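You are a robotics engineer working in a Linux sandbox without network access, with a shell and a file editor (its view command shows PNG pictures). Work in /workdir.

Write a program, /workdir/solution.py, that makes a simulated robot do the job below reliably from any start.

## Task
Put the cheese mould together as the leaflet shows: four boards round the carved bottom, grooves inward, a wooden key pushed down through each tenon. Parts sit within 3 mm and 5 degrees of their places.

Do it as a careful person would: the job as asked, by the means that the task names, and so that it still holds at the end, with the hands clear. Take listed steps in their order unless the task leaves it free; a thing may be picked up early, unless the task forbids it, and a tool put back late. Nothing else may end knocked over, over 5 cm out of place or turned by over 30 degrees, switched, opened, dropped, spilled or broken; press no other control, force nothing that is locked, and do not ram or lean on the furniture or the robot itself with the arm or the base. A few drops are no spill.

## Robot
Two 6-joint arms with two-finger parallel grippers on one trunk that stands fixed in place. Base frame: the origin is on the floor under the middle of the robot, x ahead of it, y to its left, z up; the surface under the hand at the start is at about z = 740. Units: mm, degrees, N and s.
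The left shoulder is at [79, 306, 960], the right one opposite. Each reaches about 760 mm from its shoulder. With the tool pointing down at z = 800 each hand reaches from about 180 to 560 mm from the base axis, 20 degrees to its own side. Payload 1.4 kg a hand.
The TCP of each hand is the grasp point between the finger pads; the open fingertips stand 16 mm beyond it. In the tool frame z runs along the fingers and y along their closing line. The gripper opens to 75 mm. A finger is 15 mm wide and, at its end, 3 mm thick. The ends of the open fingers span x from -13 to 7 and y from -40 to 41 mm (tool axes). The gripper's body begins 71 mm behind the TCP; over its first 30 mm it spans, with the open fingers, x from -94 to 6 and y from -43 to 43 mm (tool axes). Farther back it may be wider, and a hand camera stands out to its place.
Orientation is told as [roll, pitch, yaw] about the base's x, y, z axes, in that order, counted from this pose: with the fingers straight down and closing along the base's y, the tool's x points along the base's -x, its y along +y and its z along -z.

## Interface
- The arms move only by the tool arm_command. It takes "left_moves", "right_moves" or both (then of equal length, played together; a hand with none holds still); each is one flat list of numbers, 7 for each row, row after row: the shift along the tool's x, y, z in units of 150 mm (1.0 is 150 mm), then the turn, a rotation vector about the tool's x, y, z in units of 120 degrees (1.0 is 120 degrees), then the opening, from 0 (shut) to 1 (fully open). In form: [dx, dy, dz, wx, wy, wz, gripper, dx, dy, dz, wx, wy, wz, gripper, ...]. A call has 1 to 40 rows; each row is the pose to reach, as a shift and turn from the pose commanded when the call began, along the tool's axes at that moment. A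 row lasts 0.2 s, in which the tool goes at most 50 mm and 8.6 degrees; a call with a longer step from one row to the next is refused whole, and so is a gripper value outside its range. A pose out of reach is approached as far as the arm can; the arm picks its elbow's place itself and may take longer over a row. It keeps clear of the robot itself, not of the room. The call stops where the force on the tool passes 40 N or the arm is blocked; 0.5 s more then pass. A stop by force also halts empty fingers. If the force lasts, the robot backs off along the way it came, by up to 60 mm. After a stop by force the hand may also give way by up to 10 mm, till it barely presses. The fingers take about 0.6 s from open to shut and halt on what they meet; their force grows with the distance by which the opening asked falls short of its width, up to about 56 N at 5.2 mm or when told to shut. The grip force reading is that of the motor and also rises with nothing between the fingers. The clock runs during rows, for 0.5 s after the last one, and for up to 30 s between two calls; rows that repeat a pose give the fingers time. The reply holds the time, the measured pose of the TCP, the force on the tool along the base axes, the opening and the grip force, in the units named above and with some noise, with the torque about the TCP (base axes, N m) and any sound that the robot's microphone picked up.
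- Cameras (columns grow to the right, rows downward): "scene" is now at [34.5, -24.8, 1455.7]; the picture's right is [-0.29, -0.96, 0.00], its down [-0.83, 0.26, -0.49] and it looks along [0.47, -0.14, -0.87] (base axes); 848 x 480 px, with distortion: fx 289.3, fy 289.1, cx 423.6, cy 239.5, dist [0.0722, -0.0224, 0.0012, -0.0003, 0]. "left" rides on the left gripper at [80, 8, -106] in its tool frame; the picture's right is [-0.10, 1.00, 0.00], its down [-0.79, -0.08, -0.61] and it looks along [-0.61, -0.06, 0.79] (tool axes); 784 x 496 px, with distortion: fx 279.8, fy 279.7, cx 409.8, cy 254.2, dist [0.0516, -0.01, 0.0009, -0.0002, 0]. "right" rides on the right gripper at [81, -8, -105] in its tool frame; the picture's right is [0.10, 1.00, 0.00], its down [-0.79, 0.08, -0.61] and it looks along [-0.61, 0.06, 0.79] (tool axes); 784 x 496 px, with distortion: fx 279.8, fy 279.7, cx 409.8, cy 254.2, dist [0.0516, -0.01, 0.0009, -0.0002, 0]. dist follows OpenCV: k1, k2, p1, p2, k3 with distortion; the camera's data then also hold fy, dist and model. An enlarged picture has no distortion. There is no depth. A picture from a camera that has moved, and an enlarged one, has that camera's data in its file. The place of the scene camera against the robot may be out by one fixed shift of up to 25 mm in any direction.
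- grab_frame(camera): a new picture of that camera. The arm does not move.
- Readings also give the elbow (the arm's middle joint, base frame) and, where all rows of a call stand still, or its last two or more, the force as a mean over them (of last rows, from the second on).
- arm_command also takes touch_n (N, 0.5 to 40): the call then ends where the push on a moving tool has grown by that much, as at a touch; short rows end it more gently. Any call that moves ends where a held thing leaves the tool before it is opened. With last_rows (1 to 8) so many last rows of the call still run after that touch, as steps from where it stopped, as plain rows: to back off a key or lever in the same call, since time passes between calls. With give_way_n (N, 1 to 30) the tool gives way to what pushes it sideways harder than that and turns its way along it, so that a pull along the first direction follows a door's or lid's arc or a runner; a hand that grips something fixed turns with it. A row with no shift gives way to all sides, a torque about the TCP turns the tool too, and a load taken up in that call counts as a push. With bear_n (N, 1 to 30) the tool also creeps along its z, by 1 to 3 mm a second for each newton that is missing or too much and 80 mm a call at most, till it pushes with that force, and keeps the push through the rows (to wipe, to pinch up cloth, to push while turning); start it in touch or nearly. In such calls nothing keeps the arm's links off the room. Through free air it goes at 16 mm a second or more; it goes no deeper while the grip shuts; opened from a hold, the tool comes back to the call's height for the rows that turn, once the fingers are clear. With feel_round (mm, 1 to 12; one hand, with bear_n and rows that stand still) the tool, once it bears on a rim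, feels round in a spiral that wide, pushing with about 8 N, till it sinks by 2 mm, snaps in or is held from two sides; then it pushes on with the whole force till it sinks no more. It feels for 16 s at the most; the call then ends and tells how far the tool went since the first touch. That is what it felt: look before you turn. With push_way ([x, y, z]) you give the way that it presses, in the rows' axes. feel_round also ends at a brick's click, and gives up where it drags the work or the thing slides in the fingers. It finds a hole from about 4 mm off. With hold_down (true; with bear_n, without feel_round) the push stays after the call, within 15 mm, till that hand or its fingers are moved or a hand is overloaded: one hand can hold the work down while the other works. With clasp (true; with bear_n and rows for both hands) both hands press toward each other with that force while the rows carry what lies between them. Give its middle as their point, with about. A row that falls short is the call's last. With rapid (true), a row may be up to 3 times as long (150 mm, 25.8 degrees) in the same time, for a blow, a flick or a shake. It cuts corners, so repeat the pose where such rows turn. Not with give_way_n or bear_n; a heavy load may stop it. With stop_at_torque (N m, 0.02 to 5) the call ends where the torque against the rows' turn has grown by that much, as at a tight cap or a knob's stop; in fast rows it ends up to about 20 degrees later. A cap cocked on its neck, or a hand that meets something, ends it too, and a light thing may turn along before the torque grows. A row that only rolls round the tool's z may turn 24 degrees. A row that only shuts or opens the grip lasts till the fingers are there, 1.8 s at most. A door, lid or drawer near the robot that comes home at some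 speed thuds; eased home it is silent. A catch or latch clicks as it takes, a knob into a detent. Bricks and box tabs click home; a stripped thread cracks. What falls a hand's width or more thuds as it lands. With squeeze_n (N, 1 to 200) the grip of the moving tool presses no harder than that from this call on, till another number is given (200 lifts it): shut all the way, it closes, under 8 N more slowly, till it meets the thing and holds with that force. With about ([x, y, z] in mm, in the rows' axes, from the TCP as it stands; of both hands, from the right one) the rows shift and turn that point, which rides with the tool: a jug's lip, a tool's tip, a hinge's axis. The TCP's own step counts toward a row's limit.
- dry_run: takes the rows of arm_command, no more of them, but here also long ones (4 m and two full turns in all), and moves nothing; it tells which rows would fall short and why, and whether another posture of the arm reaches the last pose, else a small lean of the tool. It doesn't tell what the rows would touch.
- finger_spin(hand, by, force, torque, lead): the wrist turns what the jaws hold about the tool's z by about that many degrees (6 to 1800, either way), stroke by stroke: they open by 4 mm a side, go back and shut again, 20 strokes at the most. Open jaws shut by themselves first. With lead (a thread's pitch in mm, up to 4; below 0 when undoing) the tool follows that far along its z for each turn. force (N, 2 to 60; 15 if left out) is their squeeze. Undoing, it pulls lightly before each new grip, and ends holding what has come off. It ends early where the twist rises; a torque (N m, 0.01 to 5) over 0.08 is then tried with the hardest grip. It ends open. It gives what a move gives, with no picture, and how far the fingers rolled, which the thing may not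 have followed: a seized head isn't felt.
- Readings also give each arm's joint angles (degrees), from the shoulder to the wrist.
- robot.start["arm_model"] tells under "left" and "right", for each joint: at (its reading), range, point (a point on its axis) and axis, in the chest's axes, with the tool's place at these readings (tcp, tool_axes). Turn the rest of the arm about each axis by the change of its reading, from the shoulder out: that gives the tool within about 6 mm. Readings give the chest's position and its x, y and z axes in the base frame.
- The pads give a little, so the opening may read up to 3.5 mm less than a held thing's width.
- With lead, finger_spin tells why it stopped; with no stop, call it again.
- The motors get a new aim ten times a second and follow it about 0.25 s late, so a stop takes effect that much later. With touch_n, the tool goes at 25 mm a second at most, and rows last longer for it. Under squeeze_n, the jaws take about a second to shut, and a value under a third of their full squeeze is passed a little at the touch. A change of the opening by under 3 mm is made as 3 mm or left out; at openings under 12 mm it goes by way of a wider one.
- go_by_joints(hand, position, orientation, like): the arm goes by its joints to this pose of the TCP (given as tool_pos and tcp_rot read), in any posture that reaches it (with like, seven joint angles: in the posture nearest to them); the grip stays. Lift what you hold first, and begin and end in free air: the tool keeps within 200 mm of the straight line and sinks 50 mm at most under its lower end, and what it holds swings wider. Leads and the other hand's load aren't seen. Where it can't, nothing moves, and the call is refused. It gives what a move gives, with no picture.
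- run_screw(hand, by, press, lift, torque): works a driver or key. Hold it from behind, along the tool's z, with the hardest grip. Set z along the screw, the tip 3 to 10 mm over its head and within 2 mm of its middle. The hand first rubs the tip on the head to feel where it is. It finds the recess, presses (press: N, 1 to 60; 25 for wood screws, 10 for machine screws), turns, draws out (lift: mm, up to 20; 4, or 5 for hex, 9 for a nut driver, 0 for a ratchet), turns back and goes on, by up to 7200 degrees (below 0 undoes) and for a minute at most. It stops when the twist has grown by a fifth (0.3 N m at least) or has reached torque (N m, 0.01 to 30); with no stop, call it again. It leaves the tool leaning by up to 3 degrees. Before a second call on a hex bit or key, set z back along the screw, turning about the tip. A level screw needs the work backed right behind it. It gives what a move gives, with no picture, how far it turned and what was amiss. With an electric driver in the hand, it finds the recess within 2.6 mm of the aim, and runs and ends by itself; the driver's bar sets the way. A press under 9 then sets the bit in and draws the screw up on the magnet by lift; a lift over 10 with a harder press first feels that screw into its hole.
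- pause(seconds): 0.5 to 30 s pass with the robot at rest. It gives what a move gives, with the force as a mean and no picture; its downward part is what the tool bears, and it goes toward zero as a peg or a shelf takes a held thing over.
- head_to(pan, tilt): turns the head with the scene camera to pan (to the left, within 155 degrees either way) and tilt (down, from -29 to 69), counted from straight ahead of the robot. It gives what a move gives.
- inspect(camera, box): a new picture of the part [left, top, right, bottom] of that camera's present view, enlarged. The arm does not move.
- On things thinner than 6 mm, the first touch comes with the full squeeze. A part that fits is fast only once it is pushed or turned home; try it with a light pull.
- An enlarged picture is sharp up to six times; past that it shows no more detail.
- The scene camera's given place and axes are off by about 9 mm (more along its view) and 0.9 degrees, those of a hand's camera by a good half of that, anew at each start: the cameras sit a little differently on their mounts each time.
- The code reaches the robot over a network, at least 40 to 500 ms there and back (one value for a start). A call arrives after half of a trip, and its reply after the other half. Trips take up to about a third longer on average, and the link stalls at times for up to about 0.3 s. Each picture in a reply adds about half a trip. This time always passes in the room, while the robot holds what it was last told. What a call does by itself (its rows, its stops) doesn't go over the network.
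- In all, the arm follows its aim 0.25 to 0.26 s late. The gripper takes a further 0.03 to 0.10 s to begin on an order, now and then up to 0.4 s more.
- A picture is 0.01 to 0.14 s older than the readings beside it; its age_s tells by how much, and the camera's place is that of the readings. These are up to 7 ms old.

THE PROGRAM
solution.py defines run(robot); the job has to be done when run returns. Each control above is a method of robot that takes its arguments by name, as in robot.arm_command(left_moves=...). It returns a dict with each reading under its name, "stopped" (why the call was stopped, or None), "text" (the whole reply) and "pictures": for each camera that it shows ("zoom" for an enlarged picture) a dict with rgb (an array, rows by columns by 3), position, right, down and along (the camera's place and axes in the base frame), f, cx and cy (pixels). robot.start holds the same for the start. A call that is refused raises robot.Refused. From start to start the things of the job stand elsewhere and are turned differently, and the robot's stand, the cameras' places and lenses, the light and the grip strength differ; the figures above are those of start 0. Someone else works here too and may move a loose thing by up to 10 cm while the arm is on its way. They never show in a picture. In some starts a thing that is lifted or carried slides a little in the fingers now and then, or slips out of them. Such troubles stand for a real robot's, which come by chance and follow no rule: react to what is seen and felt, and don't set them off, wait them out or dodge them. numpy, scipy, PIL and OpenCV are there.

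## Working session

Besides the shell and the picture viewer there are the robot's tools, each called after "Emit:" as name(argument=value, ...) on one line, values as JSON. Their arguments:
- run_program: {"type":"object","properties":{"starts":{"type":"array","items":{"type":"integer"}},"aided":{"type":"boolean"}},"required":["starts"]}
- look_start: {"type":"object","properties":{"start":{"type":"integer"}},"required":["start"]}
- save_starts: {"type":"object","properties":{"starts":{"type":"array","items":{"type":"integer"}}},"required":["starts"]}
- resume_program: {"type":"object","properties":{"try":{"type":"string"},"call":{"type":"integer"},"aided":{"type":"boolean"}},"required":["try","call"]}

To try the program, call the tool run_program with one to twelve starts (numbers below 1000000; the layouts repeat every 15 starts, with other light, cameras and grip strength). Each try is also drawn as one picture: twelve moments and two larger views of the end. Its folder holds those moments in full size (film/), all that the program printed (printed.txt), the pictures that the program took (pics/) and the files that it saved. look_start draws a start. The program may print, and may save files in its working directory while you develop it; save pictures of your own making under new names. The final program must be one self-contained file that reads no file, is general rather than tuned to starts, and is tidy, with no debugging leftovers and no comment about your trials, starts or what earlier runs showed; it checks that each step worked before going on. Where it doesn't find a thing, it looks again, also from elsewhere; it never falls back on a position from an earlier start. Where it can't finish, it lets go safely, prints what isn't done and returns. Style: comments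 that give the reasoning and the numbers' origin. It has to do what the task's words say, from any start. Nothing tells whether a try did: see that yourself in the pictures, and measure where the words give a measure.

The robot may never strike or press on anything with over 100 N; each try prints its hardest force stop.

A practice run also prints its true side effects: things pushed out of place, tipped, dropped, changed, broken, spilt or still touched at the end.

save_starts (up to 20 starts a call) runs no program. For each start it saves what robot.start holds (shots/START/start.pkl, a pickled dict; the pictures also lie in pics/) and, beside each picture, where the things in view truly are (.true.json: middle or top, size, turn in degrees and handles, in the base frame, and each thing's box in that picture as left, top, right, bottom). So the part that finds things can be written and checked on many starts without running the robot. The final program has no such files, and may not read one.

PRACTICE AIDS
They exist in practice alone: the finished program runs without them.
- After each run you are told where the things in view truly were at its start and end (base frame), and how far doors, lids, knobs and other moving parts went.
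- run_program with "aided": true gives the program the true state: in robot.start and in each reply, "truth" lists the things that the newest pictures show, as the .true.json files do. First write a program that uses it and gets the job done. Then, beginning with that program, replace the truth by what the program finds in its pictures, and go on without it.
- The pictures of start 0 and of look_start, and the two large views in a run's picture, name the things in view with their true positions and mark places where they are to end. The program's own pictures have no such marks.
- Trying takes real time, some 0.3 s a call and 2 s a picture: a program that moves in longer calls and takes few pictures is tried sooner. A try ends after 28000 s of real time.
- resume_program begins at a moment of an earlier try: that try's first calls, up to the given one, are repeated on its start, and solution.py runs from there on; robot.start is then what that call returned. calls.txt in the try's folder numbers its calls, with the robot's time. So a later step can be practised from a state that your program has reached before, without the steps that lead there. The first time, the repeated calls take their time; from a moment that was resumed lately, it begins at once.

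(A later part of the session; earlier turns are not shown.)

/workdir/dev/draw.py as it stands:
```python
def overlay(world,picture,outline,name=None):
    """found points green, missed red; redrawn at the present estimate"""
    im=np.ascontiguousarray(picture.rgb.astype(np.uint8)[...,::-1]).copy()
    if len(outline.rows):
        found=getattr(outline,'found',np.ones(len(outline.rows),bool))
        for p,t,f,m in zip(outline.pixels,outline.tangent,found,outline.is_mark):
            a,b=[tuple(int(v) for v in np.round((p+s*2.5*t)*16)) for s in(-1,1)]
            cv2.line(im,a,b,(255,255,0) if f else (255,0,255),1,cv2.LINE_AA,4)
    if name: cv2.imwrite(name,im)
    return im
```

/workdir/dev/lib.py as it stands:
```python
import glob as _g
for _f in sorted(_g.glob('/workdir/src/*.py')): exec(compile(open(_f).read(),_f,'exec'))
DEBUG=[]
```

```bash
cd /workdir; cat src/70_planning.py src/80_handling.py
```

```text
# ---------------------------------------------------------------- planning

HOVER = 905.0       # the tool's height on its way: a carried board then clears the seated keys by 30 mm
LEEWAY = 4.0        # degrees kept from the joints' limits, for the arm's errors and for corrections
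SITE_X = 350.0      # nearer, a hand's camera would meet the trunk; farther, the far seat is out of reach
BOARD_GRIP = 46.0   # height of the grasp on a board; the fingertips stay 10 mm above the bottom's face
FINGERTIP = np.array([7.5, 0, 14.6])  # in the tool's frame
KEY_GRIP = 60.0     # on a key; the fingertips stay 5 mm above the boards when it is seated


def dots(shape, spacing):
    """Points all over the outside of a shape's solids."""
    points = []
    for solid in shape.solids:
        for a, b, c in solid[ConvexHull(solid).simplices]:
            count = int(max(np.linalg.norm([b - a, c - a, c - b], axis=1)) / spacing) + 1
            points += [a + ((b - a) * i + (c - a) * j) / count for i in range(count + 1) for j in range(count + 1 - i)]
    return np.array(points)[np.unique(np.round(np.array(points) * 2 / spacing), axis=0, return_index=True)[1]]


FINGER_DOTS = {sign: dots(shape, 8) for sign, shape in FINGERS.items()}
BODY_DOTS = np.vstack([dots(PALM, 30), dots(CAMERA_MOUNT, 25)])
PART_DOTS = {kind: dots(shape, 16) for kind, shape in SHAPES.items()}


def hand_dots(pose, opening):
    return carry(pose, np.vstack([FINGER_DOTS[sign] + (0, sign * opening / 2, 0) for sign in (1, -1)] + [BODY_DOTS]))


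def obstacles(world, without=()):
    return [(part.shape, world.pose(part)) for part in world.known() if not part.hand and part not in without]


def gap(points, things):
    """The least distance from points to any of the things, up to 60 mm."""
    points, least = np.reshape(points, (-1, 3)), 60.0
    for shape, pose in things:
        local = carry(inv(pose), points)
        local = local[np.linalg.norm(local - shape.middle, axis=1) < shape.radius + least]
        outside = np.maximum(np.maximum(shape.boxes[:, :1] - local, local - shape.boxes[:, 1:]), 0)
        least = np.linalg.norm(outside, axis=2).min(initial=least)
    return least


def hand_gap(poses, opening, things):
    points = hand_dots(np.array(poses), opening)
    return min(gap(points, things + [(TRUNK, np.eye(4))]), points[..., 2].min() - TABLE + 4, BACK - points[..., 0].max())


def raised(pose, height=HOVER):
    return shift(z=np.maximum(height - pose[..., 2, 3], 0)) @ pose


def reaches(world, hand, poses, spare=LEEWAY):
    """Whether the hand can be at these poses and above them. The arm's own errors count: a pose
    must be in reach as the arm reads it."""
    errors = np.degrees(world.state[world.slots[hand, "zeros"]])
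    return np.minimum(leeway(hand, poses, errors), leeway(hand, raised(poses), errors)) > spare


@dataclass
class Grasp:
    hand: str
    hold: np.ndarray     # the tool in the part's frame, once it is gripped
    take: np.ndarray     # the same as the fingers begin to close; closing rocks or turns the part into the hold
    opening: float
    cost: float

    def approach(self, pose):
        """The tool's pose at a part, and the one from which it moves straight in."""
        return pose @ self.take, pose @ self.take @ shift(z=-50)


def board_holds(kind, for_seating):
    """Holds on a board's top edge, and their costs. For seating, the tool stands nearly upright
    and a little towards its camera, which then sees the board's near end from straight above."""
    alongs = {"tenon": (5, -20, 30, 48, -45), "mortise": (26, 0, -30, 50, -55, 75, -75)}[kind][:1 if for_seating else None]
    pitches = (0, 12) if for_seating else (0, 12, 24, 36, -12, -24)
    return [(turn("z", way) @ shift(-along, 0, BOARD_GRIP) @ turn("y", -pitch) @ DOWN, abs(pitch) / 12 + abs(along) / 30)
            for way in (0, 180) for along in alongs for pitch in pitches]


def board_grasps(kind, for_seating):
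    """A board too far away for an upright tool is taken with the fingers leaning across it: it
    rocks onto the pads as they close, about a line below the grasp."""
    grasps = []
    for (hold, cost), lean, hand in itertools.product(board_holds(kind, for_seating), (0, 7, -7, 14, -14, 21, -21, 28, -28), HANDS):
        take = shift(z=25) @ turn("x", lean) @ shift(z=-25) @ hold
        needed = 2 * BOARD_FACE + 2 * (BOARD_TOP - 25) * abs(np.sin(np.radians(lean)))
        grasps += [Grasp(hand, hold, take, needed + spare, cost + (lean / 9) ** 2 + (spare < 15)) for spare in (20, 11)]
    return grasps


def key_grasps():
    """A key is held by its broad faces. It is loose in the holder's round hole, so it can be taken
    a little askew."""
    return [Grasp(hand, hold, turn("z", twist) @ shift(z=KEY_NECK) @ turn("x", lean) @ shift(z=-KEY_NECK) @ hold, 30,
                  abs(pitch) / 8 + abs(lean) / 4 + abs(twist) / 12)
            for hand, way, pitch in itertools.product(HANDS, (0, 180), (0, 10, 20))
            for hold in [turn("z", way) @ shift(z=KEY_GRIP) @ turn("y", -pitch) @ DOWN]
            for lean, twist in itertools.product((0, 4, -4, 8, -8), (0, 12, -12))]


def workable(world, part, pose, grasps, things=None, most=1):
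    """The cheapest of the grasps that reach a part at this pose and keep clear of the others."""
    things = obstacles(world, [part]) if things is None else things
    found = []
    for hand in HANDS:
        own = [grasp for grasp in grasps if grasp.hand == hand]
        tools = pose @ np.array([grasp.take for grasp in own]).reshape(-1, 4, 4)
        found += itertools.compress(own, reaches(world, hand, tools))
    rated = []
    for grasp in sorted(found, key=lambda grasp: grasp.cost):
        if len(rated) >= most and grasp.cost > rated[most - 1].cost:
            break
        room = hand_gap(grasp.approach(pose), grasp.opening, things)
        if room > 2:
            rated = sorted(rated + [replace(grasp, cost=grasp.cost + max(12 - room, 0) / 2)], key=lambda g: g.cost)
    return rated[:most]


def seating_poses(kind, seat):
    """Where a part must be able to go to be seated: the seat, and where its way in begins."""
    start = {"tenon": shift(y=-25), "mortise": shift(y=-60), "key": shift(z=45)}[kind]
    return np.array([seat, seat @ start])


def seating_grasps(world, kind, seat):
    """Those that can bring a part of this kind into the seat."""
    grasps = key_grasps() if kind == "key" else board_grasps(kind, for_seating=True)
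    if kind == "mortise":  # it takes the hand on its own side, as the other has to watch from across the mould
        grasps = [grasp for grasp in grasps if SIDE[grasp.hand] * seat[1, 1] < 0]
    ways = [seat @ turn("z", way) for way in ((0, 180) if kind == "key" else (0,))]
    verdicts = {}
    for grasp in grasps:
        if (grasp.hand, grasp.hold.tobytes()) not in verdicts:
            tools = [seating_poses(kind, way) @ grasp.hold for way in ways]
            verdicts[grasp.hand, grasp.hold.tobytes()] = any(
                reaches(world, grasp.hand, poses).all() and hand_gap(poses, 30, []) > 8 for poses in tools)
    return [grasp for grasp in grasps if verdicts[grasp.hand, grasp.hold.tobytes()] and grasp.cost < 7]


def route(world, hand, goal, opening):
    """Poses to travel by. Where the direct way would swing something into the trunk or the things
    at the back, the hand first draws to the middle of its reach and does its turning there."""
    start, load, things = world.pose(hand), world.held(hand), obstacles(world)

    def drawn_in(pose):
        outward = pose[:2, 3] - arm_base(hand)[:2]
        return raised(shift(*outward * (380 / np.linalg.norm(outward) - 1)) @ pose, HOVER + 35)

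    def room(stops):
        poses = np.vstack([sweep(hand, a, b, 10) for a, b in itertools.pairwise([start, *stops])])
        least = hand_gap(poses, opening, things) if reaches(world, hand, poses, -3).all() else -100
        if load:
            points = carry(poses @ load.anchor, PART_DOTS[load.kind][::3])
            least = min(least, gap(points, things + [(TRUNK, np.eye(4))]), BACK + 5 - points[..., 0].max())
        return min(least, 15)

    return max([[goal], [drawn_in(start), goal], [drawn_in(goal), goal], [drawn_in(start), drawn_in(goal), goal]], key=room)


def keep_clear(frame):
    """The ground that building the mould takes: the mortise boards come from beyond the tenons' tips."""
    return Shape(ANY, [box(both(BOARD_END + 8), both(BOARD_END + 58), (0, BOARD_TOP))]), frame


def drag_way(start, *stops):
    """The bottom's poses on its way by these points; it keeps its turn."""
    corners = [start] + [on_table(*stop, yaw_of(start)) for stop in stops]
    return [pose for a, b in itertools.pairwise(corners) for pose in line(a, b, 12)]


def choose_site(world):
    """The site and the bottom's way there. The holders stay where they are; the fewer boards
    have to be moved, the better."""
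    start, fixed = mould_frame(world), obstacles(world, world.known("bottom", "tenon", "mortise"))
    boards = [carry(world.pose(board), PART_DOTS[board.kind]) for board in world.known("tenon", "mortise")]
    fixed_dots = np.vstack([carry(world.pose(part), PART_DOTS[part.kind]) for part in world.known("holder", "key")])
    options = []
    for y, via in itertools.product((0, 15, -15, 30, -30, 45, -45, 60, -60, 80, -80), ([], [(start[0, 3], 0)], [(SITE_X, start[1, 3])])):
        site, way = on_table(SITE_X, y, 0), drag_way(start, *via, (SITE_X, y))
        taken = [keep_clear(site)] + [(SHAPES["bottom"], pose) for pose in way]
        crowding = max(10 - gap(fixed_dots, taken[:1]), 0) + max(15 - gap(carry(np.array(way), PART_DOTS["bottom"]), fixed), 0)
        moves = sum(gap(points, taken) < 12 for points in boards)
        options.append((2 * crowding + moves + (y / 35) ** 2 + 0.7 * bool(via), site, way))
    return min(options, key=lambda option: option[0])[1:]


def drag_hold(world, way):
    """The hand that can follow the bottom's way for longest, and its poses, pressing on the middle."""
    things, options = obstacles(world, world.known("bottom")), []
    for hand, heading, pitch in itertools.product(HANDS, range(-90, 91, 15), (0, 12, 24, 36)):
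        poses = shift(*np.array(way)[:, :2, 3].T, TABLE + PLATE_Z[1]) @ turn("z", heading) @ turn("y", -pitch) @ DOWN @ shift(*-FINGERTIP)
        steps = np.argmin(np.r_[reaches(world, hand, poses, 8), False])
        options.append((len(way) - steps + pitch / 12 + abs(heading) / 200, hand, poses[:steps]))
    for _, hand, poses in sorted(options, key=lambda option: option[0]):
        if len(poses) >= min(len(way), 4) and hand_gap(poses[::2], 0, things) > 10:
            return hand, poses
    raise Trouble("no way to move the bottom")


def spin_hold(world, site):
    """A hand and its poses that turn the bottom towards the site's turn. Pushed from the side near
    one corner, it turns about the opposite corner of its foot; that edge is chosen which also takes
    it nearest to the site."""
    frame, things, options = mould_frame(world), obstacles(world, world.known("bottom")), []
    angle = np.clip(-yaw_of(frame), -25, 25)
    for edge, hand, heading in itertools.product((0, 90, 180, 270), HANDS, (0, 180)):
        pivot = frame @ turn("z", edge) @ shift(-45 * np.sign(angle), 45)
        motion = pivot @ turn("z", np.linspace(0, angle, 8)) @ inv(pivot)
        touch = frame @ turn("z", edge) @ shift(48 * np.sign(angle), -PLATE_EDGE - 3, 24)
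        poses = np.vstack([[touch @ shift(y=-14)], motion @ touch]) @ turn("z", heading) @ DOWN
        if reaches(world, hand, poses, 8).all() and hand_gap(poses, 0, things) > 8:
            options.append((apart(motion[-1] @ frame, site)[0] + 20 * np.ptp([poses[0, 1, 1], 1]), hand, poses))
    if not options:
        raise Trouble("no way to turn the bottom")
    return min(options, key=lambda option: option[0])[1:]


def cheapest(world, places, grasps):
    """For each place, what each grasp costs there, as far as reach alone tells."""
    return np.array([np.where(reaches(world, grasp.hand, places @ grasp.take), grasp.cost, np.inf) for grasp in grasps]
                    + [np.full(len(places), np.inf)])


def parking(world, board, reserved, wanted):
    """A grasp, and a free place to stand a board, from where the wanted grasps can take it. Each
    of their lists stands for one seat; the more of them are served, the better."""
    things, pose = obstacles(world, [board]), world.pose(board)
    general = board_grasps(board.kind, for_seating=False)
    takes = [grasp for hand in HANDS for way in (1, -1) for grasp in workable(
        world, board, pose, [grasp for grasp in general if grasp.hand == hand and grasp.hold[1, 1] * way > 0], things, most=10)]
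    x, y, yaw = [axis.ravel() for axis in np.meshgrid(np.arange(260, 590, 30), np.arange(-510, 511, 30), np.arange(0, 360, 15))]
    places = on_table(x, y, yaw)
    corners = carry(places, board.shape.corners)
    aside = corners[..., 1] - np.mean([world.pose(holder)[1, 3] for holder in world.known("holder")])  # from the table's middle
    places = places[(corners[..., 0].min(1) > 215) & (corners[..., 0].max(1) < 650) & (abs(aside).max(1) < 520)]
    setting = cheapest(world, places, [replace(grasp, take=grasp.hold) for grasp in takes])
    places, setting = places[setting.min(0) < np.inf], setting[:, setting.min(0) < np.inf]
    cost = setting.min(0) + np.linalg.norm(places[:, :2, 3] - pose[:2, 3], axis=1) / 200
    for grasps in wanted:
        # A place that serves no wanted grasp is still a gain if it is nearer to the hand that is wanted.
        away = np.min([np.linalg.norm(places[:, :2, 3] - arm_base(grasp.hand)[:2], axis=1) for grasp in grasps], 0)
        direct = cheapest(world, places, [grasp for grasp in grasps if grasp.cost < 3.5]).min(0)
        cost += np.minimum(direct, 6 + np.maximum(away, 400) / 25) / len(wanted)
    best = None
    for n in np.argsort(cost):
        if best and cost[n] > best[0]:
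            break
        room = gap(carry(places[n], PART_DOTS[board.kind][::3]), things + reserved)
        total, grasp = cost[n] + max(45 - room, 0) / 6, takes[setting[:, n].argmin()]
        if room > 15 and (not best or total < best[0]) and hand_gap([places[n] @ grasp.hold], 40, things) > 8:
            best = total, grasp, places[n]
    if not best:
        raise Trouble(f"no way to move a {board.kind} board")
    return best[1:]


# ---------------------------------------------------------------- handling

def rise(rig, hand):
    pose = rig.world.pose(hand)
    if pose[2, 3] < HOVER - 10:
        rig.push(hand, (0, 0, HOVER - pose[2, 3]))


def go_to(rig, hand, goal, opening=None):
    """Up, and over to a pose at the height of travel."""
    rise(rig, hand)
    load = rig.world.held(hand)
    for stop in route(rig.world, hand, goal, 20 if load else opening or rig.opening[hand]):
        rig.travel(hand, stop, opening)
    if load:
        rig.world.loosen(load, in_fingers(load, 1.5))
        check_grip(rig, load)


def rest(rig, hand):
    if apart(rig.world.pose(hand), rest_pose(hand))[0] > 70:
        go_to(rig, hand, rest_pose(hand))


def go_over(rig, hand, pose, opening=None):
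    """Brings a hand above a pose, with the other out of its way."""
    rest(rig, OTHER[hand])
    go_to(rig, hand, raised(pose), opening)


def settle(rig, hand, goal, within):
    """Moves until the readings, as corrected, are at the goal."""
    for _ in range(3):
        if max(apart(rig.world.pose(hand), goal)) < within:
            break
        rig.move(hand, goal)


def check_grip(rig, part):
    thickness = 2 * (KEY_FACE if part.kind == "key" else BOARD_FACE)
    if not thickness - 4.5 < rig.world.width[part.hand] < thickness + 2.5:  # the pads give by up to 3.5 mm
        raise Trouble(f"the {part.kind} is not in the fingers")


def pick(rig, part, grasp):
    world, hand = rig.world, grasp.hand
    go_over(rig, hand, grasp.approach(world.pose(part))[1], grasp.opening)
    rig.see(hand, [part], margin=40)
    settle(rig, hand, grasp.approach(world.pose(part))[1], 4)
    rig.see(hand, [part], margin=20)
    settle(rig, hand, world.pose(part) @ grasp.take @ shift(z=-36), 2.5)
    settle(rig, hand, world.pose(part) @ grasp.take, 2.5)
    rig.see(hand, [part], margin=20)
    settle(rig, hand, world.pose(part) @ grasp.take, 2.5)
    rig.grip(hand, 0)
    # Closing lays the part flat on the pads; along them it stays where it was.
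    astray = to_twist(inv(world.pose(hand)) @ world.pose(part) @ grasp.take) * (1, 0, 1, 0, 1, 0)
    world.put(part, from_twist(astray) @ inv(grasp.hold), in_fingers(part, 1.5) + spread(0.3, 0.3), hand)
    check_grip(rig, part)
    rig.push(hand, (0, 0, 45), step=12)
    rig.see(hand, [part], margin=20)


def release(rig, part, opening=38.0):
    """Opens the fingers where the part is, and goes up."""
    world, hand = rig.world, part.hand
    pose, jacobian = world.part(part)
    rig.grip(hand, opening)
    if part.kind == "key":
        world.put_by(part, pose, spread(1.5, 3), jacobian)
    else:
        world.put_by(part, on_table(*pose[:2, 3], yaw_of(pose)), flat_spread(UPRIGHT, 1.5, 1), jacobian)
    rig.play(hand, line(rig.aim[hand], rig.aim[hand] @ shift(z=-50), 15))
    rig.see(hand, [part], margin=30)


def bring(rig, part, pose, step=20.0):
    rig.move(part.hand, pose @ inv(part.anchor), step)


def park(rig, board, grasp, place):
    world = rig.world
    pick(rig, board, grasp)
    go_over(rig, grasp.hand, place @ inv(board.anchor))
    rig.see(grasp.hand, [board], margin=60)
    for height in (25, 6):
        bring(rig, board, shift(z=height) @ place)
        rig.see(grasp.hand, [board], margin=40)
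    bring(rig, board, shift(z=-2) @ place, 4)
    release(rig, board)


PRESS = 12.0  # the arm gives by about 2.5 mm a newton, so this presses with about 5 N


def drag(rig, way):
    """The bottom is too wide to grip. The shut fingers press on its middle and slide it along."""
    world, bottom = rig.world, rig.world.known("bottom")[0]
    hand, poses = drag_hold(world, [world.pose(bottom), *way])
    go_over(rig, hand, poses[0], 0)
    rig.see(hand, [bottom], margin=30)
    settle(rig, hand, shift(z=12) @ poses[0], 4)
    rig.see(hand, [bottom])
    rig.move(hand, shift(z=-PRESS) @ poses[0], step=6)
    # The hand trails its aim by 2 cm, so the end is aimed at more than once.
    for stretch in [poses[first:first + 6] for first in range(1, len(poses), 6)] + [poses[-1:]] * 3:
        before, lag = world.pose(hand), rig.lag(hand)
        if len(stretch) == 1 and np.linalg.norm((before - stretch[0])[:2, 3]) < 6:
            break
        level = shift(z=before[2, 3] - poses[0, 2, 3])
        rig.play(hand, [world.to_reading(hand, pose) @ lag for pose in line(before, level @ stretch[0], 12) + list(level @ stretch[1:])])
        moved = carry(world.pose(hand), [FINGERTIP]) - carry(before, [FINGERTIP])
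        world.put_by(bottom, shift(*moved[0, :2]) @ world.pose(bottom), flat_spread(UPRIGHT, 6, 6), world.hand(hand)[1])
        rig.see(hand, [bottom], margin=50)
    # The lag is taken back first, or the fingertips would skid as they lift.
    rig.play(hand, line(rig.aim[hand], shift(z=4) @ world.read[hand], 6))
    rig.push(hand, (0, 0, 50))
    world.loosen(bottom, flat_spread(UPRIGHT, 2, 2))
    rig.see(hand, [bottom], margin=25)


def spin(rig, site):
    world, bottom = rig.world, rig.world.known("bottom")[0]
    hand, poses = spin_hold(world, site)
    go_over(rig, hand, poses[0], 0)
    rig.see(hand, [bottom], margin=30)
    settle(rig, hand, shift(z=25) @ poses[0], 4)
    rig.see(hand, [bottom], margin=30)
    settle(rig, hand, poses[0], 3)
    lag = rig.lag(hand)
    rig.play(hand, [world.to_reading(hand, pose) @ lag for pose in line(poses[0], poses[1], 7) + list(poses[2:])])
    world.put_by(bottom, poses[-1] @ inv(poses[1]) @ world.pose(bottom), flat_spread(UPRIGHT, 6, 6), world.hand(hand)[1])
    rig.move(hand, poses[-1] @ inv(poses[1]) @ poses[0])
    rise(rig, hand)
    rig.see(hand, [bottom], margin=60)
```

```bash
cd /workdir; cat src/85_seating.py src/90_run.py; cat dev/hooks.py; cat tools/build.py
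```

```text
# ---------------------------------------------------------------- seating the parts
# A move ends nearly as far off, by chance, as the joints have play. So each joint is tried, looked
# at, and tried again; a miss only nudges the loose parts along by a few millimetres.

HOME = BOARD_END - SHOULDER  # how deep a tenon is in its mortise when the shoulder is met


class Feed:
    """Moves a held part, always with the same last few millimetres. The joints' friction is then
    the same each time, and the lag that it causes is learnt from move to move."""

    def __init__(self, rig, part, back):
        self.rig, self.part, self.back = rig, part, shift(*back)
        self.lag, self.gains = rig.lag(part.hand), itertools.chain((1, 0.7, 0.5), itertools.repeat(0.35))

    def to(self, pose, then_down=0.0):
        rig, hand = self.rig, self.part.hand
        goal = rig.world.to_reading(hand, pose @ inv(self.part.anchor))
        aim = goal @ self.lag
        poses = line(rig.aim[hand], self.back @ aim, 6, 2) + line(self.back @ aim, aim, 2)
        if then_down:
            return rig.play(hand, poses + line(aim, shift(z=-then_down) @ aim, 2))
        rig.play(hand, poses)
        self.lag = self.lag @ from_twist(to_twist(inv(rig.world.read[hand]) @ goal) * next(self.gains))


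def jostle(world, mm):
    """Whatever is in the mould may have been moved by a touch."""
    for part in world.known("bottom", "tenon", "mortise", "key"):
        if not part.hand and np.linalg.norm((world.pose(part) - mould_frame(world))[:2, 3]) < 125:
            world.loosen(part, flat_spread(UPRIGHT, mm, mm / 2))


def lower(rig, board, pose, view):
    """Brings a board down to the table at a pose that is worked out anew after each look."""
    for height in (40, 10, 1.5):
        view()
        bring(rig, board, shift(z=height) @ pose(), 20 if height > 5 else 4)


def seat_tenon_board(rig, board, number):
    """Sets the board down beside the bottom and slides its groove over the bottom's edge, until
    the bottom, and the other board if that is there, begin to give way."""
    world, bottom = rig.world, rig.world.known("bottom")[0]
    boards = [board] + [other for other in world.known("tenon") if is_seated(world, other)]

    def seat(out=0.0):
        return seats(mould_frame(world), "tenon")[number] @ shift(y=-out)

    def view():
        rig.see(board.hand, [bottom, *boards])

    def out(part):
        return np.linalg.norm((world.pose(part) - mould_frame(world))[:2, 3]) - SEAT

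    go_over(rig, board.hand, seat(24) @ inv(board.anchor))
    lower(rig, board, lambda: seat(24), view)
    feed = Feed(rig, board, -7 * seat()[:3, 1])
    for attempt, goal in enumerate([15, 7] + [-2.5] * 6):
        view()
        along = (inv(seat()) @ world.pose(board))[0, 3]
        trace_step("tenon", np.round([out(part) for part in boards], 1), inv(seat()) @ world.pose(board))
        if max(map(out, boards)) < 0.4 and abs(along) < 2:
            return release(rig, board)
        feed.to(shift(z=-0.2 * attempt) @ seat(goal))  # a board that is too high would push the bottom away
        jostle(world, 1.5 if goal < 0 else 0.1)
    raise Trouble("a tenon board would not go over the bottom's edge")


def tenon_tips(world, seat):
    """The middles of the two tenons' tips that point at a mortise board's seat."""
    tips = [carry(world.pose(board), [(end * BOARD_END, 0, np.mean(TENON_Z)) for end in (1, -1)]) for board in world.known("tenon")]
    return np.array([pair[np.linalg.norm(pair - seat[:3, 3], axis=1).argmin()] for pair in tips])


def tenon_depths(world, pose):
    """How deep the two tenons are in a mortise board at this pose."""
    return BOARD_FACE - carry(inv(pose), tenon_tips(world, pose))[:, 1]


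def seat_mortise_board(rig, board, number):
    """The tenons have under a millimetre of play in the mortises and no chamfer at their sides.
    So the board comes a little askew and takes them one at a time; the first then follows it
    sideways to where the second fits. The fingers hide one tenon from the hand's own camera, so the
    other hand watches from across the mould."""
    world, hand, tenons = rig.world, board.hand, rig.world.known("tenon")
    boards = [board] + [other for other in world.known("mortise") if is_seated(world, other)]
    lead = 8.0

    def seat():
        return seats(mould_frame(world), "mortise")[number]

    ends = np.sign(carry(inv(seat()), tenon_tips(world, seat()))[:, 0])
    mortises = np.array([(end * np.mean(MORTISE_X), BOARD_FACE, np.mean(MORTISE_Z)) for end in ends])

    def aim(depths, shares):
        """The board's pose with the tips so deep in it, centred on them by these shares."""
        tips = tenon_tips(world, seat())
        yaw = np.degrees(np.arctan2(*(ends @ tips)[1::-1]) + np.arcsin(ends @ depths / (2 * SEAT)))
        offsets = carry(turn("z", yaw), mortises - np.outer(depths, (0, 1, 0)))
        return shift(z=-0.2) @ on_table(*np.average(tips - offsets, 0, shares)[:2], yaw)

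    def view():
        points = np.vstack([carry(world.pose(board), board.shape.corners), carry(seat(), box(both(80), (40,), (50,)))])
        for camera in (OTHER[hand], hand):
            rig.see(camera, [board, *tenons], points, 15)

    first = np.arange(2) == np.argmax(tenon_depths(world, seat()))
    go_over(rig, hand, aim(-22 - lead * ~first, first) @ inv(board.anchor))
    go_to(rig, OTHER[hand], tool(*(seat() @ (0, 200, 0, 1))[:2], HOVER, yaw_of(seat()) - 90), FULL_OPENING)
    lower(rig, board, lambda: aim(-22 - lead * ~first, first), view)
    feed, goals = Feed(rig, board, -7 * seat()[:3, 1]), itertools.chain((-14, -7, -2.5), itertools.repeat(2.7))
    for _ in range(30):
        view()
        depths = tenon_depths(world, world.pose(board))
        trace_step("mortise", depths.round(1), inv(seat()) @ world.pose(board),
                   (carry(inv(world.pose(board)), tenon_tips(world, seat()))[:, 0] - mortises[:, 0]).round(1),
                   [tenon_depths(world, world.pose(o)).round(1) for o in boards[1:]])
        inside, goal = depths > 1.2, next(goals)
        if min(tenon_depths(world, world.pose(part)).min() for part in boards) > HOME - 0.7:
            return release(rig, board)
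        if depths.min() > HOME - 3:
            rig.push(hand, 3 * seat()[:3, 1], 2)
        elif inside.all():
            feed.to(aim(np.full(2, min(depths.min() + 13, HOME + 1)), (1, 1)))
        elif inside.any():
            feed.to(aim(goal + lead * inside, ~inside))
        else:
            # Misses push a tenon back; then the other one goes first.
            first = np.arange(2) == np.argmax(tenon_depths(world, seat()) + 5 * first)
            feed.to(aim(goal - lead * ~first, first))
        jostle(world, 2.0 if goal > 0 else 0.2)
    raise Trouble("a mortise board would not go over the tenons")


def seat_key(rig, key, board, end):
    """The key is pointed across its width, but not across its thickness. If it lands on the
    tenon's top, it is lifted and tried again."""
    world, hand = rig.world, key.hand
    rim = KEY_NECK  # its height over the seat when its tip is level with the hole's rim

    def seat(height=0.0):
        ways = [world.pose(board) @ key_seat(end) @ turn("z", way) for way in (0, 180)]
        return max(ways, key=lambda way: (way @ inv(key.anchor))[1, 1]) @ shift(z=height)

    def view():
        rig.see(hand, [key, board], np.vstack([carry(seat(rim), [(0, 0, 0)]), carry(world.pose(key), [(0, 0, 0), (0, 0, 45)])]), 35)

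    go_over(rig, hand, seat() @ inv(key.anchor))
    for height in (rim + 45, rim + 26):
        view()
        bring(rig, key, seat(height))
    # It comes down slantwise along the mortise board, so that the arm's swing is kept moving too.
    feed, goals = Feed(rig, key, seat()[:3, :3] @ (4, 0, 7)), iter((rim + 17, rim + 9, rim + 3))
    for _ in range(18):
        view()
        height = (inv(seat()) @ world.pose(key))[2, 3]
        trace_step("key", 0, inv(seat()) @ world.pose(key))
        if height < 1.2:
            return release(rig, key, 20)
        if height < rim - 2:
            bring(rig, key, seat(max(height - 14, -3)), 4)
        elif height < rim + 1:
            rig.push(hand, (0, 0, 10), 4)
            feed.to(seat(rim + 3))
        elif goal := next(goals, None):
            feed.to(seat(goal))
        else:
            feed.to(seat(rim + 2), then_down=7)
        if (inv(seat()) @ world.pose(key))[2, 3] < rim + 2:
            world.loosen(key, in_fingers(key, 0.5))
            jostle(world, 0.5)
    raise Trouble("a key would not go into its hole")


# ---------------------------------------------------------------- the job

def survey(rig):
    """With the arms out of the way, checks what is believed and finds what is missing."""
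    world = rig.world
    for hand in HANDS:
        rest(rig, hand)
    for part in world.known():
        if rig.look("scene", [part], margin=25):
            part.anchor = None
    find_missing(rig, rig.take_picture("scene", box((230, BACK), both(650), (TABLE, TABLE + BOARD_TOP)), 0))
    if len(world.known()) < len(world.parts):
        raise Trouble("not all parts were found")


def calibrate(rig, hand):
    """Two wide views of the parts tell the arm's errors; the fingers' outline, its camera's place."""
    world = rig.world
    for pose, opening in ((tool(380, 200 * SIDE[hand], 960), FULL_OPENING), (tool(380, 60 * SIDE[hand], 930, -60 * SIDE[hand]), 30)):
        go_over(rig, hand, pose, opening)
        world_from(world, rig.take_picture(hand, carry(pose, box(both(300), both(300), (100,)))))
        absorb(world, rig.take_picture(hand, carry(world.pose(hand), box((-30, 8), both(opening / 2 + 18), (-40, 15)))), [], fingers=True)
    world_from(world, rig.take_picture(hand, carry(pose, box(both(300), both(300), (100,)))))


def find_groove(rig, board):
    """The scene camera sees neither face of a board that points at it; a hand looks from the side."""
    world, pose = rig.world, rig.world.pose(board)
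    views = [(hand, shift(*pose[:2, 3]) @ turn("z", yaw_of(pose) + bearing) @ tool(-distance, 0, 930))
             for distance in (70, 130, 190) for bearing in (90, -90, 60, -60, 120, -120, 40, -40, 140, -140) for hand in HANDS]
    for hand, view in views:
        if board.star >= 1:
            return
        if reaches(world, hand, view) and hand_gap([view], FULL_OPENING, []) > 20:
            go_over(rig, hand, view, FULL_OPENING)
            rig.see(hand, [board])
    raise Trouble("a board's groove could not be made out")


def place_bottom(rig):
    """Step 1: clears the site and the way to it of boards, and slides the bottom there."""
    world = rig.world
    site, way = choose_site(world)
    taken = [keep_clear(site)] + [(SHAPES["bottom"], pose) for pose in way[::2]]
    for board in world.known("tenon", "mortise"):
        if gap(carry(world.pose(board), PART_DOTS[board.kind]), taken) < 12:
            wanted = [seating_grasps(world, board.kind, seat) for seat in seats(site, board.kind)]
            park(rig, board, *parking(world, board, taken, wanted))
    for _ in range(9):
        here = mould_frame(world)
        distance, angle = apart(here, site)
        if distance > (40 if angle > 4 else 15):
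            ahead = np.argmin([apart(here, pose)[0] for pose in way])
            drag(rig, drag_way(here, way[min(ahead + 2, len(way) - 1)][:2, 3]) + way[ahead + 3:])
        elif angle > 4:
            spin(rig, site)
        else:
            return
    raise Trouble("the bottom would not slide to its place")


def place_boards(rig, kind):
    """Steps 2 and 3. A board that no seating grasp reaches, or whose groove would face the wrong
    way, is first stood somewhere else."""
    world = rig.world
    for _ in range(8):
        places = seats(mould_frame(world), kind)
        free = [number for number, seat in enumerate(places) if not sitter(world, kind, seat)]
        boards = [board for board in world.known(kind) if not is_seated(world, board)]
        if not free:
            return
        wanted = {number: seating_grasps(world, kind, places[number]) for number in free}
        direct = {(board, number): workable(world, board, world.pose(board), wanted[number]) for board in boards for number in free}
        costs = {pair: grasps[0].cost if grasps else 15 for pair, grasps in direct.items()}
        pairs = min((list(zip(boards, order)) for order in itertools.permutations(free)), key=lambda pairs: sum(map(costs.get, pairs)))
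        board, number = min(pairs, key=costs.get)
        if direct[board, number]:
            pick(rig, board, direct[board, number][0])
            (seat_tenon_board if kind == "tenon" else seat_mortise_board)(rig, board, number)
        else:
            park(rig, board, *parking(world, board, [keep_clear(mould_frame(world))], [wanted[number]]))
    raise Trouble(f"the {kind} boards would not seat")


def place_keys(rig):
    """Step 4."""
    world = rig.world
    for _ in range(6):
        holes = [(board, end) for board, end in key_seats(world) if not sitter(world, "key", world.pose(board) @ key_seat(end))]
        keys = [key for key in world.known("key") if not is_seated(world, key)]
        if not holes:
            return
        options = [(grasp, key, hole) for hole in holes
                   for wanted in [seating_grasps(world, "key", world.pose(hole[0]) @ key_seat(hole[1]))]
                   for key in keys for grasp in workable(world, key, world.pose(key), wanted)]
        if not options:
            raise Trouble("no key can be taken")
        grasp, key, hole = min(options, key=lambda option: option[0].cost)
        pick(rig, key, grasp)
        seat_key(rig, key, *hole)
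    raise Trouble("the keys would not seat")


def run(robot):
    rig = Rig(robot)
    rig.note(robot.head_to(pan=0, tilt=60))
    rig.world.head = camera_pose(robot.grab_frame(camera="scene")["pictures"]["scene"])
    survey(rig)
    for hand in HANDS:
        calibrate(rig, hand)
    for board in rig.world.known("tenon", "mortise"):
        find_groove(rig, board)
    place_bottom(rig)
    place_boards(rig, "tenon")
    place_boards(rig, "mortise")
    place_keys(rig)
    survey(rig)
# ---- development hooks (never in the final program)
import time as _time, os as _os, traceback as _tb
exec(open('/workdir/dev/draw.py').read())
_S={'n':0,'rig':None}; _log=open('log.txt','w',buffering=1)
def L(*a): print(*a,file=_log)
def f1(v): return '['+' '.join('%.1f'%x for x in np.ravel(v))+']'
def tw(T): t=to_twist(T); return f1(t[:3])+f1(np.degrees(t[3:]))
def trace_step(name,s,T,*more): L('  >>',name,s,tw(T),*more)
_absorb=absorb
def absorb(world,picture,*a,**k):
    o=_absorb(world,picture,*a,**k); _S['last']=(picture,o)
    _os.makedirs('ov',exist_ok=True); cv2.imwrite('ov/%03d.jpg'%_S['n'],overlay(world,picture,o),[1,92])
    sh=[(p,agreement(world,o,p)) for p in world.known()] if len(o.rows) else []
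    L('  pic',_S['n'],picture.camera,' '.join('%s%d:%.2f'%(p.kind[0],world.parts.index(p),s) for p,s in sh if s is not None))
    return o
_tp=Rig.take_picture
def _take(self,*a,**k): _S['n']+=1; _S['rig']=self; return _tp(self,*a,**k)
Rig.take_picture=_take
_play=Rig.play
def _p(self,hand,poses,**k):
    try: _play(self,hand,poses,**k)
    finally: L('  mv',hand,len(poses),'t%.0f'%self.reply['t'],f1(self.world.pose(hand)[:3,3]),'lag',f1(self.world.read[hand][:3,3]-self.aim[hand][:3,3]),'F',f1(self.reply[hand+'_force']),'w',self.reply[hand+'_width'],self.reply.get('sound','') or '',self.reply['stopped'] or '')
Rig.play=_p
def _wrap(name):
    f=globals()[name]
    def g(rig,*a,**k):
        L(name.upper(),*[('%s%d@%s'%(x.kind,rig.world.parts.index(x),f1(rig.world.pose(x)[:3,3])) if isinstance(x,Part) else '%s c%.1f o%.0f'%(x.hand,x.cost,x.opening) if isinstance(x,Grasp) else x) for x in a if not isinstance(x,(list,np.ndarray))])
        try: return f(rig,*a,**k)
        except Trouble as t:
            if not hasattr(t,'seen'): t.seen=1; L('TROUBLE',t,'in',name); print('TROUBLE',t,'in',name,'pic',_S['n'])
            raise
    globals()[name]=g
for _n in 'survey calibrate find_groove pick release park drag spin seat_tenon_board seat_mortise_board seat_key let_go stand_up squeeze'.split():
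    if _n in globals(): _wrap(_n)
_run=run
def run(robot):
    t=_time.time()
    try: _run(robot)
    except Trouble: pass
    print('real %.0f s, %d pictures'%(_time.time()-t,_S['n']))
import pickle as _pk
_look=Rig.look
def _lk(self,camera,parts,*a,**k):
    w=self.world; tp=self.take_picture; keep={}
    def grab(*a,**k):
        p=tp(*a,**k)
        keep['d']=dict(saved=[w.state.copy(),w.cov.copy(),[(q.anchor,q.hand,q.star) for q in w.parts]],read=dict(w.read),width=dict(w.width),mount=w.mount,head=w.head,tt=dict(w.table_tint),
                       pic=dict(camera=p.camera,given=p.given,rgb=p.rgb.astype(np.uint8),size=p.size,focal=p.focal,centre=p.centre))
        return p
    self.take_picture=grab
    try: r=_look(self,camera,parts,*a,**k)
    finally: del self.take_picture
    if r or _S.get('keep'):
        _os.makedirs('dump',exist_ok=True); _pk.dump(keep['d'],open('dump/%03d.pkl'%_S['n'],'wb'))
    return r
Rig.look=_lk
_S['keep']=True
"""build.py [extra dev files...]: concatenates src/*.py (+ extras) into solution.py"""
import glob,sys
extra=sys.argv[1:]
s=''.join(open(f).read() for f in sorted(glob.glob('/workdir/src/*.py')))
for f in extra: s+='\n\n'+open(f).read()
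open('/workdir/solution.py','w').write(s)
compile(s,'solution.py','exec'); print(len(s.splitlines()),'lines')
```

```bash
cd /workdir; cat dev/replay.py dev/draw.py; ls runs; tail -60 runs/017_start17/log.txt
```

```text
exec(open('/workdir/dev/lib.py').read()); exec(open('/workdir/dev/draw.py').read())
import pickle,sys,glob
np.set_printoptions(precision=2,suppress=True,linewidth=200)
_st=pickle.load(open(sorted(glob.glob('/workdir/shots/*/start.pkl'))[0],'rb'))
def load(run,n):
    d=pickle.load(open(f'/workdir/runs/{run}/dump/{int(n):03d}.pkl','rb'))
    w=World(_st); w.restore(d['saved']); w.read,w.width,w.mount,w.head,w.table_tint=d['read'],d['width'],d['mount'],d['head'],d['tt']
    p=Picture.__new__(Picture); p.__dict__.update(d['pic']); p.rgb=p.rgb.astype(np.float32)
    return w,p
if __name__=='__main__':
    ims=[]
    for n in sys.argv[2:]:
        w,p=load(sys.argv[1],n); before={q:w.pose(q) for q in w.known()}
        o=Outline(w,p,w.known(),False); o.found[:]=True; ims.append(overlay(w,p,o))
        o=absorb(w,p); ims.append(overlay(w,p,o))
        print(n,[(q.kind[0]+str(w.parts.index(q)),round(agreement(w,o,q),2),np.round(apart(before[q],w.pose(q)),1).tolist()) for q in w.known() if agreement(w,o,q) is not None])
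    cv2.imwrite('/workdir/pics/s.png',np.vstack([np.hstack([cv2.resize(i,(784,496)) for i in ims[k:k+2]]) for k in range(0,len(ims),2)]))
def overlay(world,picture,outline,name=None):
    """found points green, missed red; redrawn at the present estimate"""
    im=np.ascontiguousarray(picture.rgb.astype(np.uint8)[...,::-1]).copy()
    if len(outline.rows):
        found=getattr(outline,'found',np.ones(len(outline.rows),bool))
        for p,t,f,m in zip(outline.pixels,outline.tangent,found,outline.is_mark):
            a,b=[tuple(int(v) for v in np.round((p+s*2.5*t)*16)) for s in(-1,1)]
            cv2.line(im,a,b,(255,255,0) if f else (255,0,255),1,cv2.LINE_AA,4)
    if name: cv2.imwrite(name,im)
    return im
002_start1
003_start0
004_start0
005_start0
006_start0
007_start0
008_start15
008_start16
008_start17
009_start15
009_start18
009_start19
009_start20
009_start21
009_start22
009_start23
009_start24
009_start25
009_start26
009_start27
009_start28
010_start34
010_start43
011_start20
011_start34
011_start43
012_start20
012_start34
012_start43
013_start20
013_start34
014_start20
014_start34
015_start20
015_start22
015_start34
016_start17
016_start22
016_start34
016_start43
017_start17
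017_start22
017_start34
017_start43
  pic 126 right b0:1.00 t1:0.98 t2:0.89 m3:0.93 m4:0.99
  >> mortise [-12.1  -3.5] [-1.0 -48.2 0.5][-0.3 0.0 -3.0] [ 0.8 -0. ] [array([39.7, 39.5])]
  mv right 5 t331 [325.2 -115.2 785.7] lag [-0.6 -5.3 2.4] F [-1.5 -2.7 1.7] w 17.6  
  pic 127 left b0:0.98 t1:0.90 t2:0.89 m4:0.96
  pic 128 right b0:1.00 t1:0.98 t2:0.92 m3:0.93 m4:0.99
  >> mortise [-7.7  0.9] [-0.6 -43.8 0.2][-0.3 0.0 -3.0] [ 0.6 -0.2] [array([39.9, 39.5])]
  mv right 6 t333 [325.4 -114.1 785.7] lag [-0.4 -5.0 2.6] F [-1.7 -2.5 0.6] w 17.6  
  pic 129 left b0:0.98 t1:0.90 t2:0.89 m4:0.98
  pic 130 right b0:0.98 t1:0.96 t2:0.90 m3:0.93 m4:0.97
  >> mortise [-6.5  2.1] [-0.7 -42.5 0.3][-0.2 0.1 -3.0] [ 0.8 -0.1] [array([39.9, 39.4])]
  mv right 5 t336 [326.2 -105.4 785.7] lag [-1.2 -4.6 2.7] F [-2.6 -2.4 1.7] w 17.6  
  pic 131 left b0:0.97 t1:0.89 t2:0.89 m4:0.95
  pic 132 right b0:1.00 t1:0.89 t2:0.92 m3:0.83 m4:0.99
  >> mortise [ 2.2 10.2] [-0.3 -34.1 0.2][-0.3 0.1 -2.8] [0.9 0.6] [array([40.1, 39.3])]
  mv right 6 t338 [325.7 -97.8 785.7] lag [-1.8 -4.4 2.8] F [-1.8 -2.4 0.9] w 17.6  
  pic 133 left b0:1.00 t1:0.89 t2:0.89 m4:0.92
  pic 134 right b0:1.00 t1:0.94 t2:0.90 m3:0.98 m4:0.99 h6:0.97
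  >> mortise [14.9 15.4] [-0.8 -25.0 0.3][0.0 0.1 0.4] [0.8 0.2] [array([40.1, 39.4])]
  mv right 5 t341 [326.3 -87.5 785.6] lag [-1.4 -6.6 2.8] F [-4.5 -5.1 2.0] w 17.6  
  pic 135 left b0:1.00 t1:0.95 t2:0.95 m4:0.92
  pic 136 right b0:0.95 t2:0.90 m3:0.99 m4:0.99 h6:0.97
  >> mortise [25.6 25.5] [-0.8 -14.4 0.3][-0.1 0.0 0.8] [ 0.3 -0.2] [array([40.5, 39.4])]
  mv right 5 t343 [326.6 -75.8 785.7] lag [-1.3 -6.5 3.0] F [-1.3 -2.9 2.4] w 17.6  
  pic 137 left b0:1.00 t1:0.95 t2:0.95 m4:0.94
  pic 138 right b0:1.00 t2:0.90 m3:0.99 m4:0.99 h5:0.92 h6:0.97 k9:0.97
  >> mortise [37.5 36.9] [-1.1 -2.9 0.3][-0.2 -0.0 0.9] [-0.  -0.3] [array([40.2, 39.6])]
  mv right 5 t345 [327.3 -73.1 785.4] lag [-0.5 -6.8 2.8] F [-1.5 -3.6 1.9] w 17.6  
  pic 139 left b0:1.00 t1:0.95 t2:0.94 m4:0.96
  pic 140 right b0:1.00 t2:0.92 m3:0.99 m4:0.99 h5:0.92 h6:0.97 k9:0.97
  >> mortise [39.2 39.5] [-1.0 -0.4 0.1][-0.2 -0.0 0.5] [ 0.1 -0.3] [array([40.3, 39.7])]
  mv right 2 t347 [327.2 -72.2 785.6] lag [-0.7 -8.9 2.9] F [-1.7 -4.1 2.8] w 17.6  
  pic 141 left b0:1.00 t1:0.94 t2:0.93 m4:0.99
  pic 142 right b0:1.00 t2:0.90 m3:0.99 m4:0.99 h5:0.92 h6:0.97 k9:0.97
  >> mortise [39.1 39.4] [-1.0 -0.3 0.2][-0.4 -0.0 0.4] [ 0.1 -0.2] [array([40.3, 39.7])]
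  mv right 2 t349 [326.9 -69.5 785.8] lag [-1.2 -9.0 3.0] F [-0.8 -4.0 1.9] w 17.6  
  pic 143 left b0:1.00 t1:0.70 t2:0.70 m4:0.98
  pic 144 right b0:1.00 t2:0.91 m3:0.99 m4:0.99 h5:0.89 h6:0.97 k9:0.87
  >> mortise [41.  39.2] [-1.3 -0.1 0.3][-0.7 -0.0 0.1] [0.4 0.1] [array([38.4, 39.8])]
  mv right 2 t350 [327.1 -68.3 785.8] lag [-1.2 -10.4 3.0] F [-2.1 -3.7 2.3] w 17.6  
  pic 145 left b0:1.00 t1:0.70 t2:0.92 m4:0.99
  pic 146 right b0:1.00 t2:0.93 m3:0.99 m4:0.99 h5:0.92 h6:0.97 k9:0.87
  >> mortise [39.7 39.2] [-1.2 -0.1 0.3][-1.0 0.0 -0.1] [0.9 0.3] [array([39.8, 39.8])]
  mv right 2 t352 [326.9 -67.0 785.7] lag [-1.6 -11.9 3.0] F [-0.9 -3.4 2.9] w 17.6  
  pic 147 left b0:1.00 t1:0.76 t2:0.77 m4:0.96
  pic 148 right b0:1.00 t1:0.61 t2:0.90 m3:0.99 m4:0.99 h5:0.92 h6:0.97 k9:0.86
  >> mortise [39.7 39.2] [-1.4 -0.1 0.3][-1.2 0.0 -0.0] [0.7 0.3] [array([39.7, 39.8])]
  mv right 2 t354 [327.3 -64.8 785.7] lag [-1.2 -12.6 3.1] F [-1.1 -4.0 2.0] w 17.6  
  pic 149 left b0:1.00 t1:0.70 t2:0.97 m4:0.99
  pic 150 right b0:1.00 t2:0.90 m3:0.99 m4:0.99 h5:0.92 h6:0.97 k9:0.87
  >> mortise [42.  39.1] [-1.2 -0.1 0.2][-1.3 0.0 -0.0] [0.6 0.5] [array([37.5, 40. ])]
  mv right 2 t356 [326.9 -61.6 785.7] lag [-1.6 -12.3 3.1] F [-1.2 -4.3 2.9] w 17.6  
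  pic 151 left b0:1.00 t1:0.70 t2:0.96 m4:0.99
  pic 152 right b0:1.00 t2:0.92 m3:0.99 m4:0.99 h5:0.92 h6:0.97 k9:0.97
  >> mortise [39.6 39. ] [-1.2 -0.1 0.1][-1.4 0.0 -0.1] [0.8 0.4] [array([40.1, 40.1])]
  mv right 2 t357 [327.7 -59.8 785.8] lag [-1.2 -13.3 3.2] F [-3.7 -5.6 2.9] w 17.6  
  pic 153 left b0:1.00 t1:0.70 t2:0.67 m4:0.98
  pic 154 right b0:0.97 t2:0.90 m3:0.89 m4:0.99 h5:0.92 h6:0.96 k9:0.97
  >> mortise [39.6 39.1] [-1.2 -0.3 0.3][-1.5 0.1 0.0] [1.3 0.6] [array([39.9, 39.9])]
  mv right 2 t359 [327.8 -60.0 785.9] lag [0.0 0.0 0.0] F [-1.6 -3.6 2.6] w 17.6  
TROUBLE the right arm stopped: out of reach in seat_mortise_board
```

```bash
cd /workdir; python3 dev/replay.py 017_start43 62; tail -12 runs/017_start43/log.txt
```

```text
62 [('t2', 0.36, [2.7, 0.6]), ('h5', 0.93, [0.3, 0.0]), ('k7', 0.98, [0.3, 0.1]), ('k8', 0.98, [0.3, 0.0])]
  mv left 3 t157 [483.7 372.3 834.8] lag [1.9 -1.1 3.2] F [2.8 0.6 1.8] w 38.5  
  pic 60 left t2:0.93 h5:0.99 k7:0.98 k8:0.98
  mv left 1 t158 [481.5 373.4 819.3] lag [0.2 -0.6 1.2] F [-0.4 0.1 0.7] w 38.5  
  mv left 1 t159 [484.1 372.9 823.8] lag [-0.7 -1.0 0.6] F [-5.1 -1.1 -0.1] w 38.5  
  mv left 2 t160 [483.6 373.6 785.6] lag [1.5 -0.3 2.6] F [-0.9 -0.2 -0.1] w 38.5  
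  pic 61 left t2:0.80 h5:0.95 k7:0.96 k8:0.99
  mv left 2 t162 [483.2 372.5 784.2] lag [0.8 -0.5 1.3] F [-2.7 -1.0 0.4] w 17.6  
  mv left 4 t163 [480.4 373.5 821.8] lag [-1.9 -0.1 -6.1] F [-0.1 -0.7 -0.9] w 18.4  
  pic 62 left t2:0.36 h5:0.93 k7:0.98 k8:0.98
  pic 62 left t2:0.03 h5:0.99 k7:0.98 k8:0.98
  pic 62 left h5:0.99 k7:0.98 k8:0.98
TROUBLE a tenon is not where it was in pick
```

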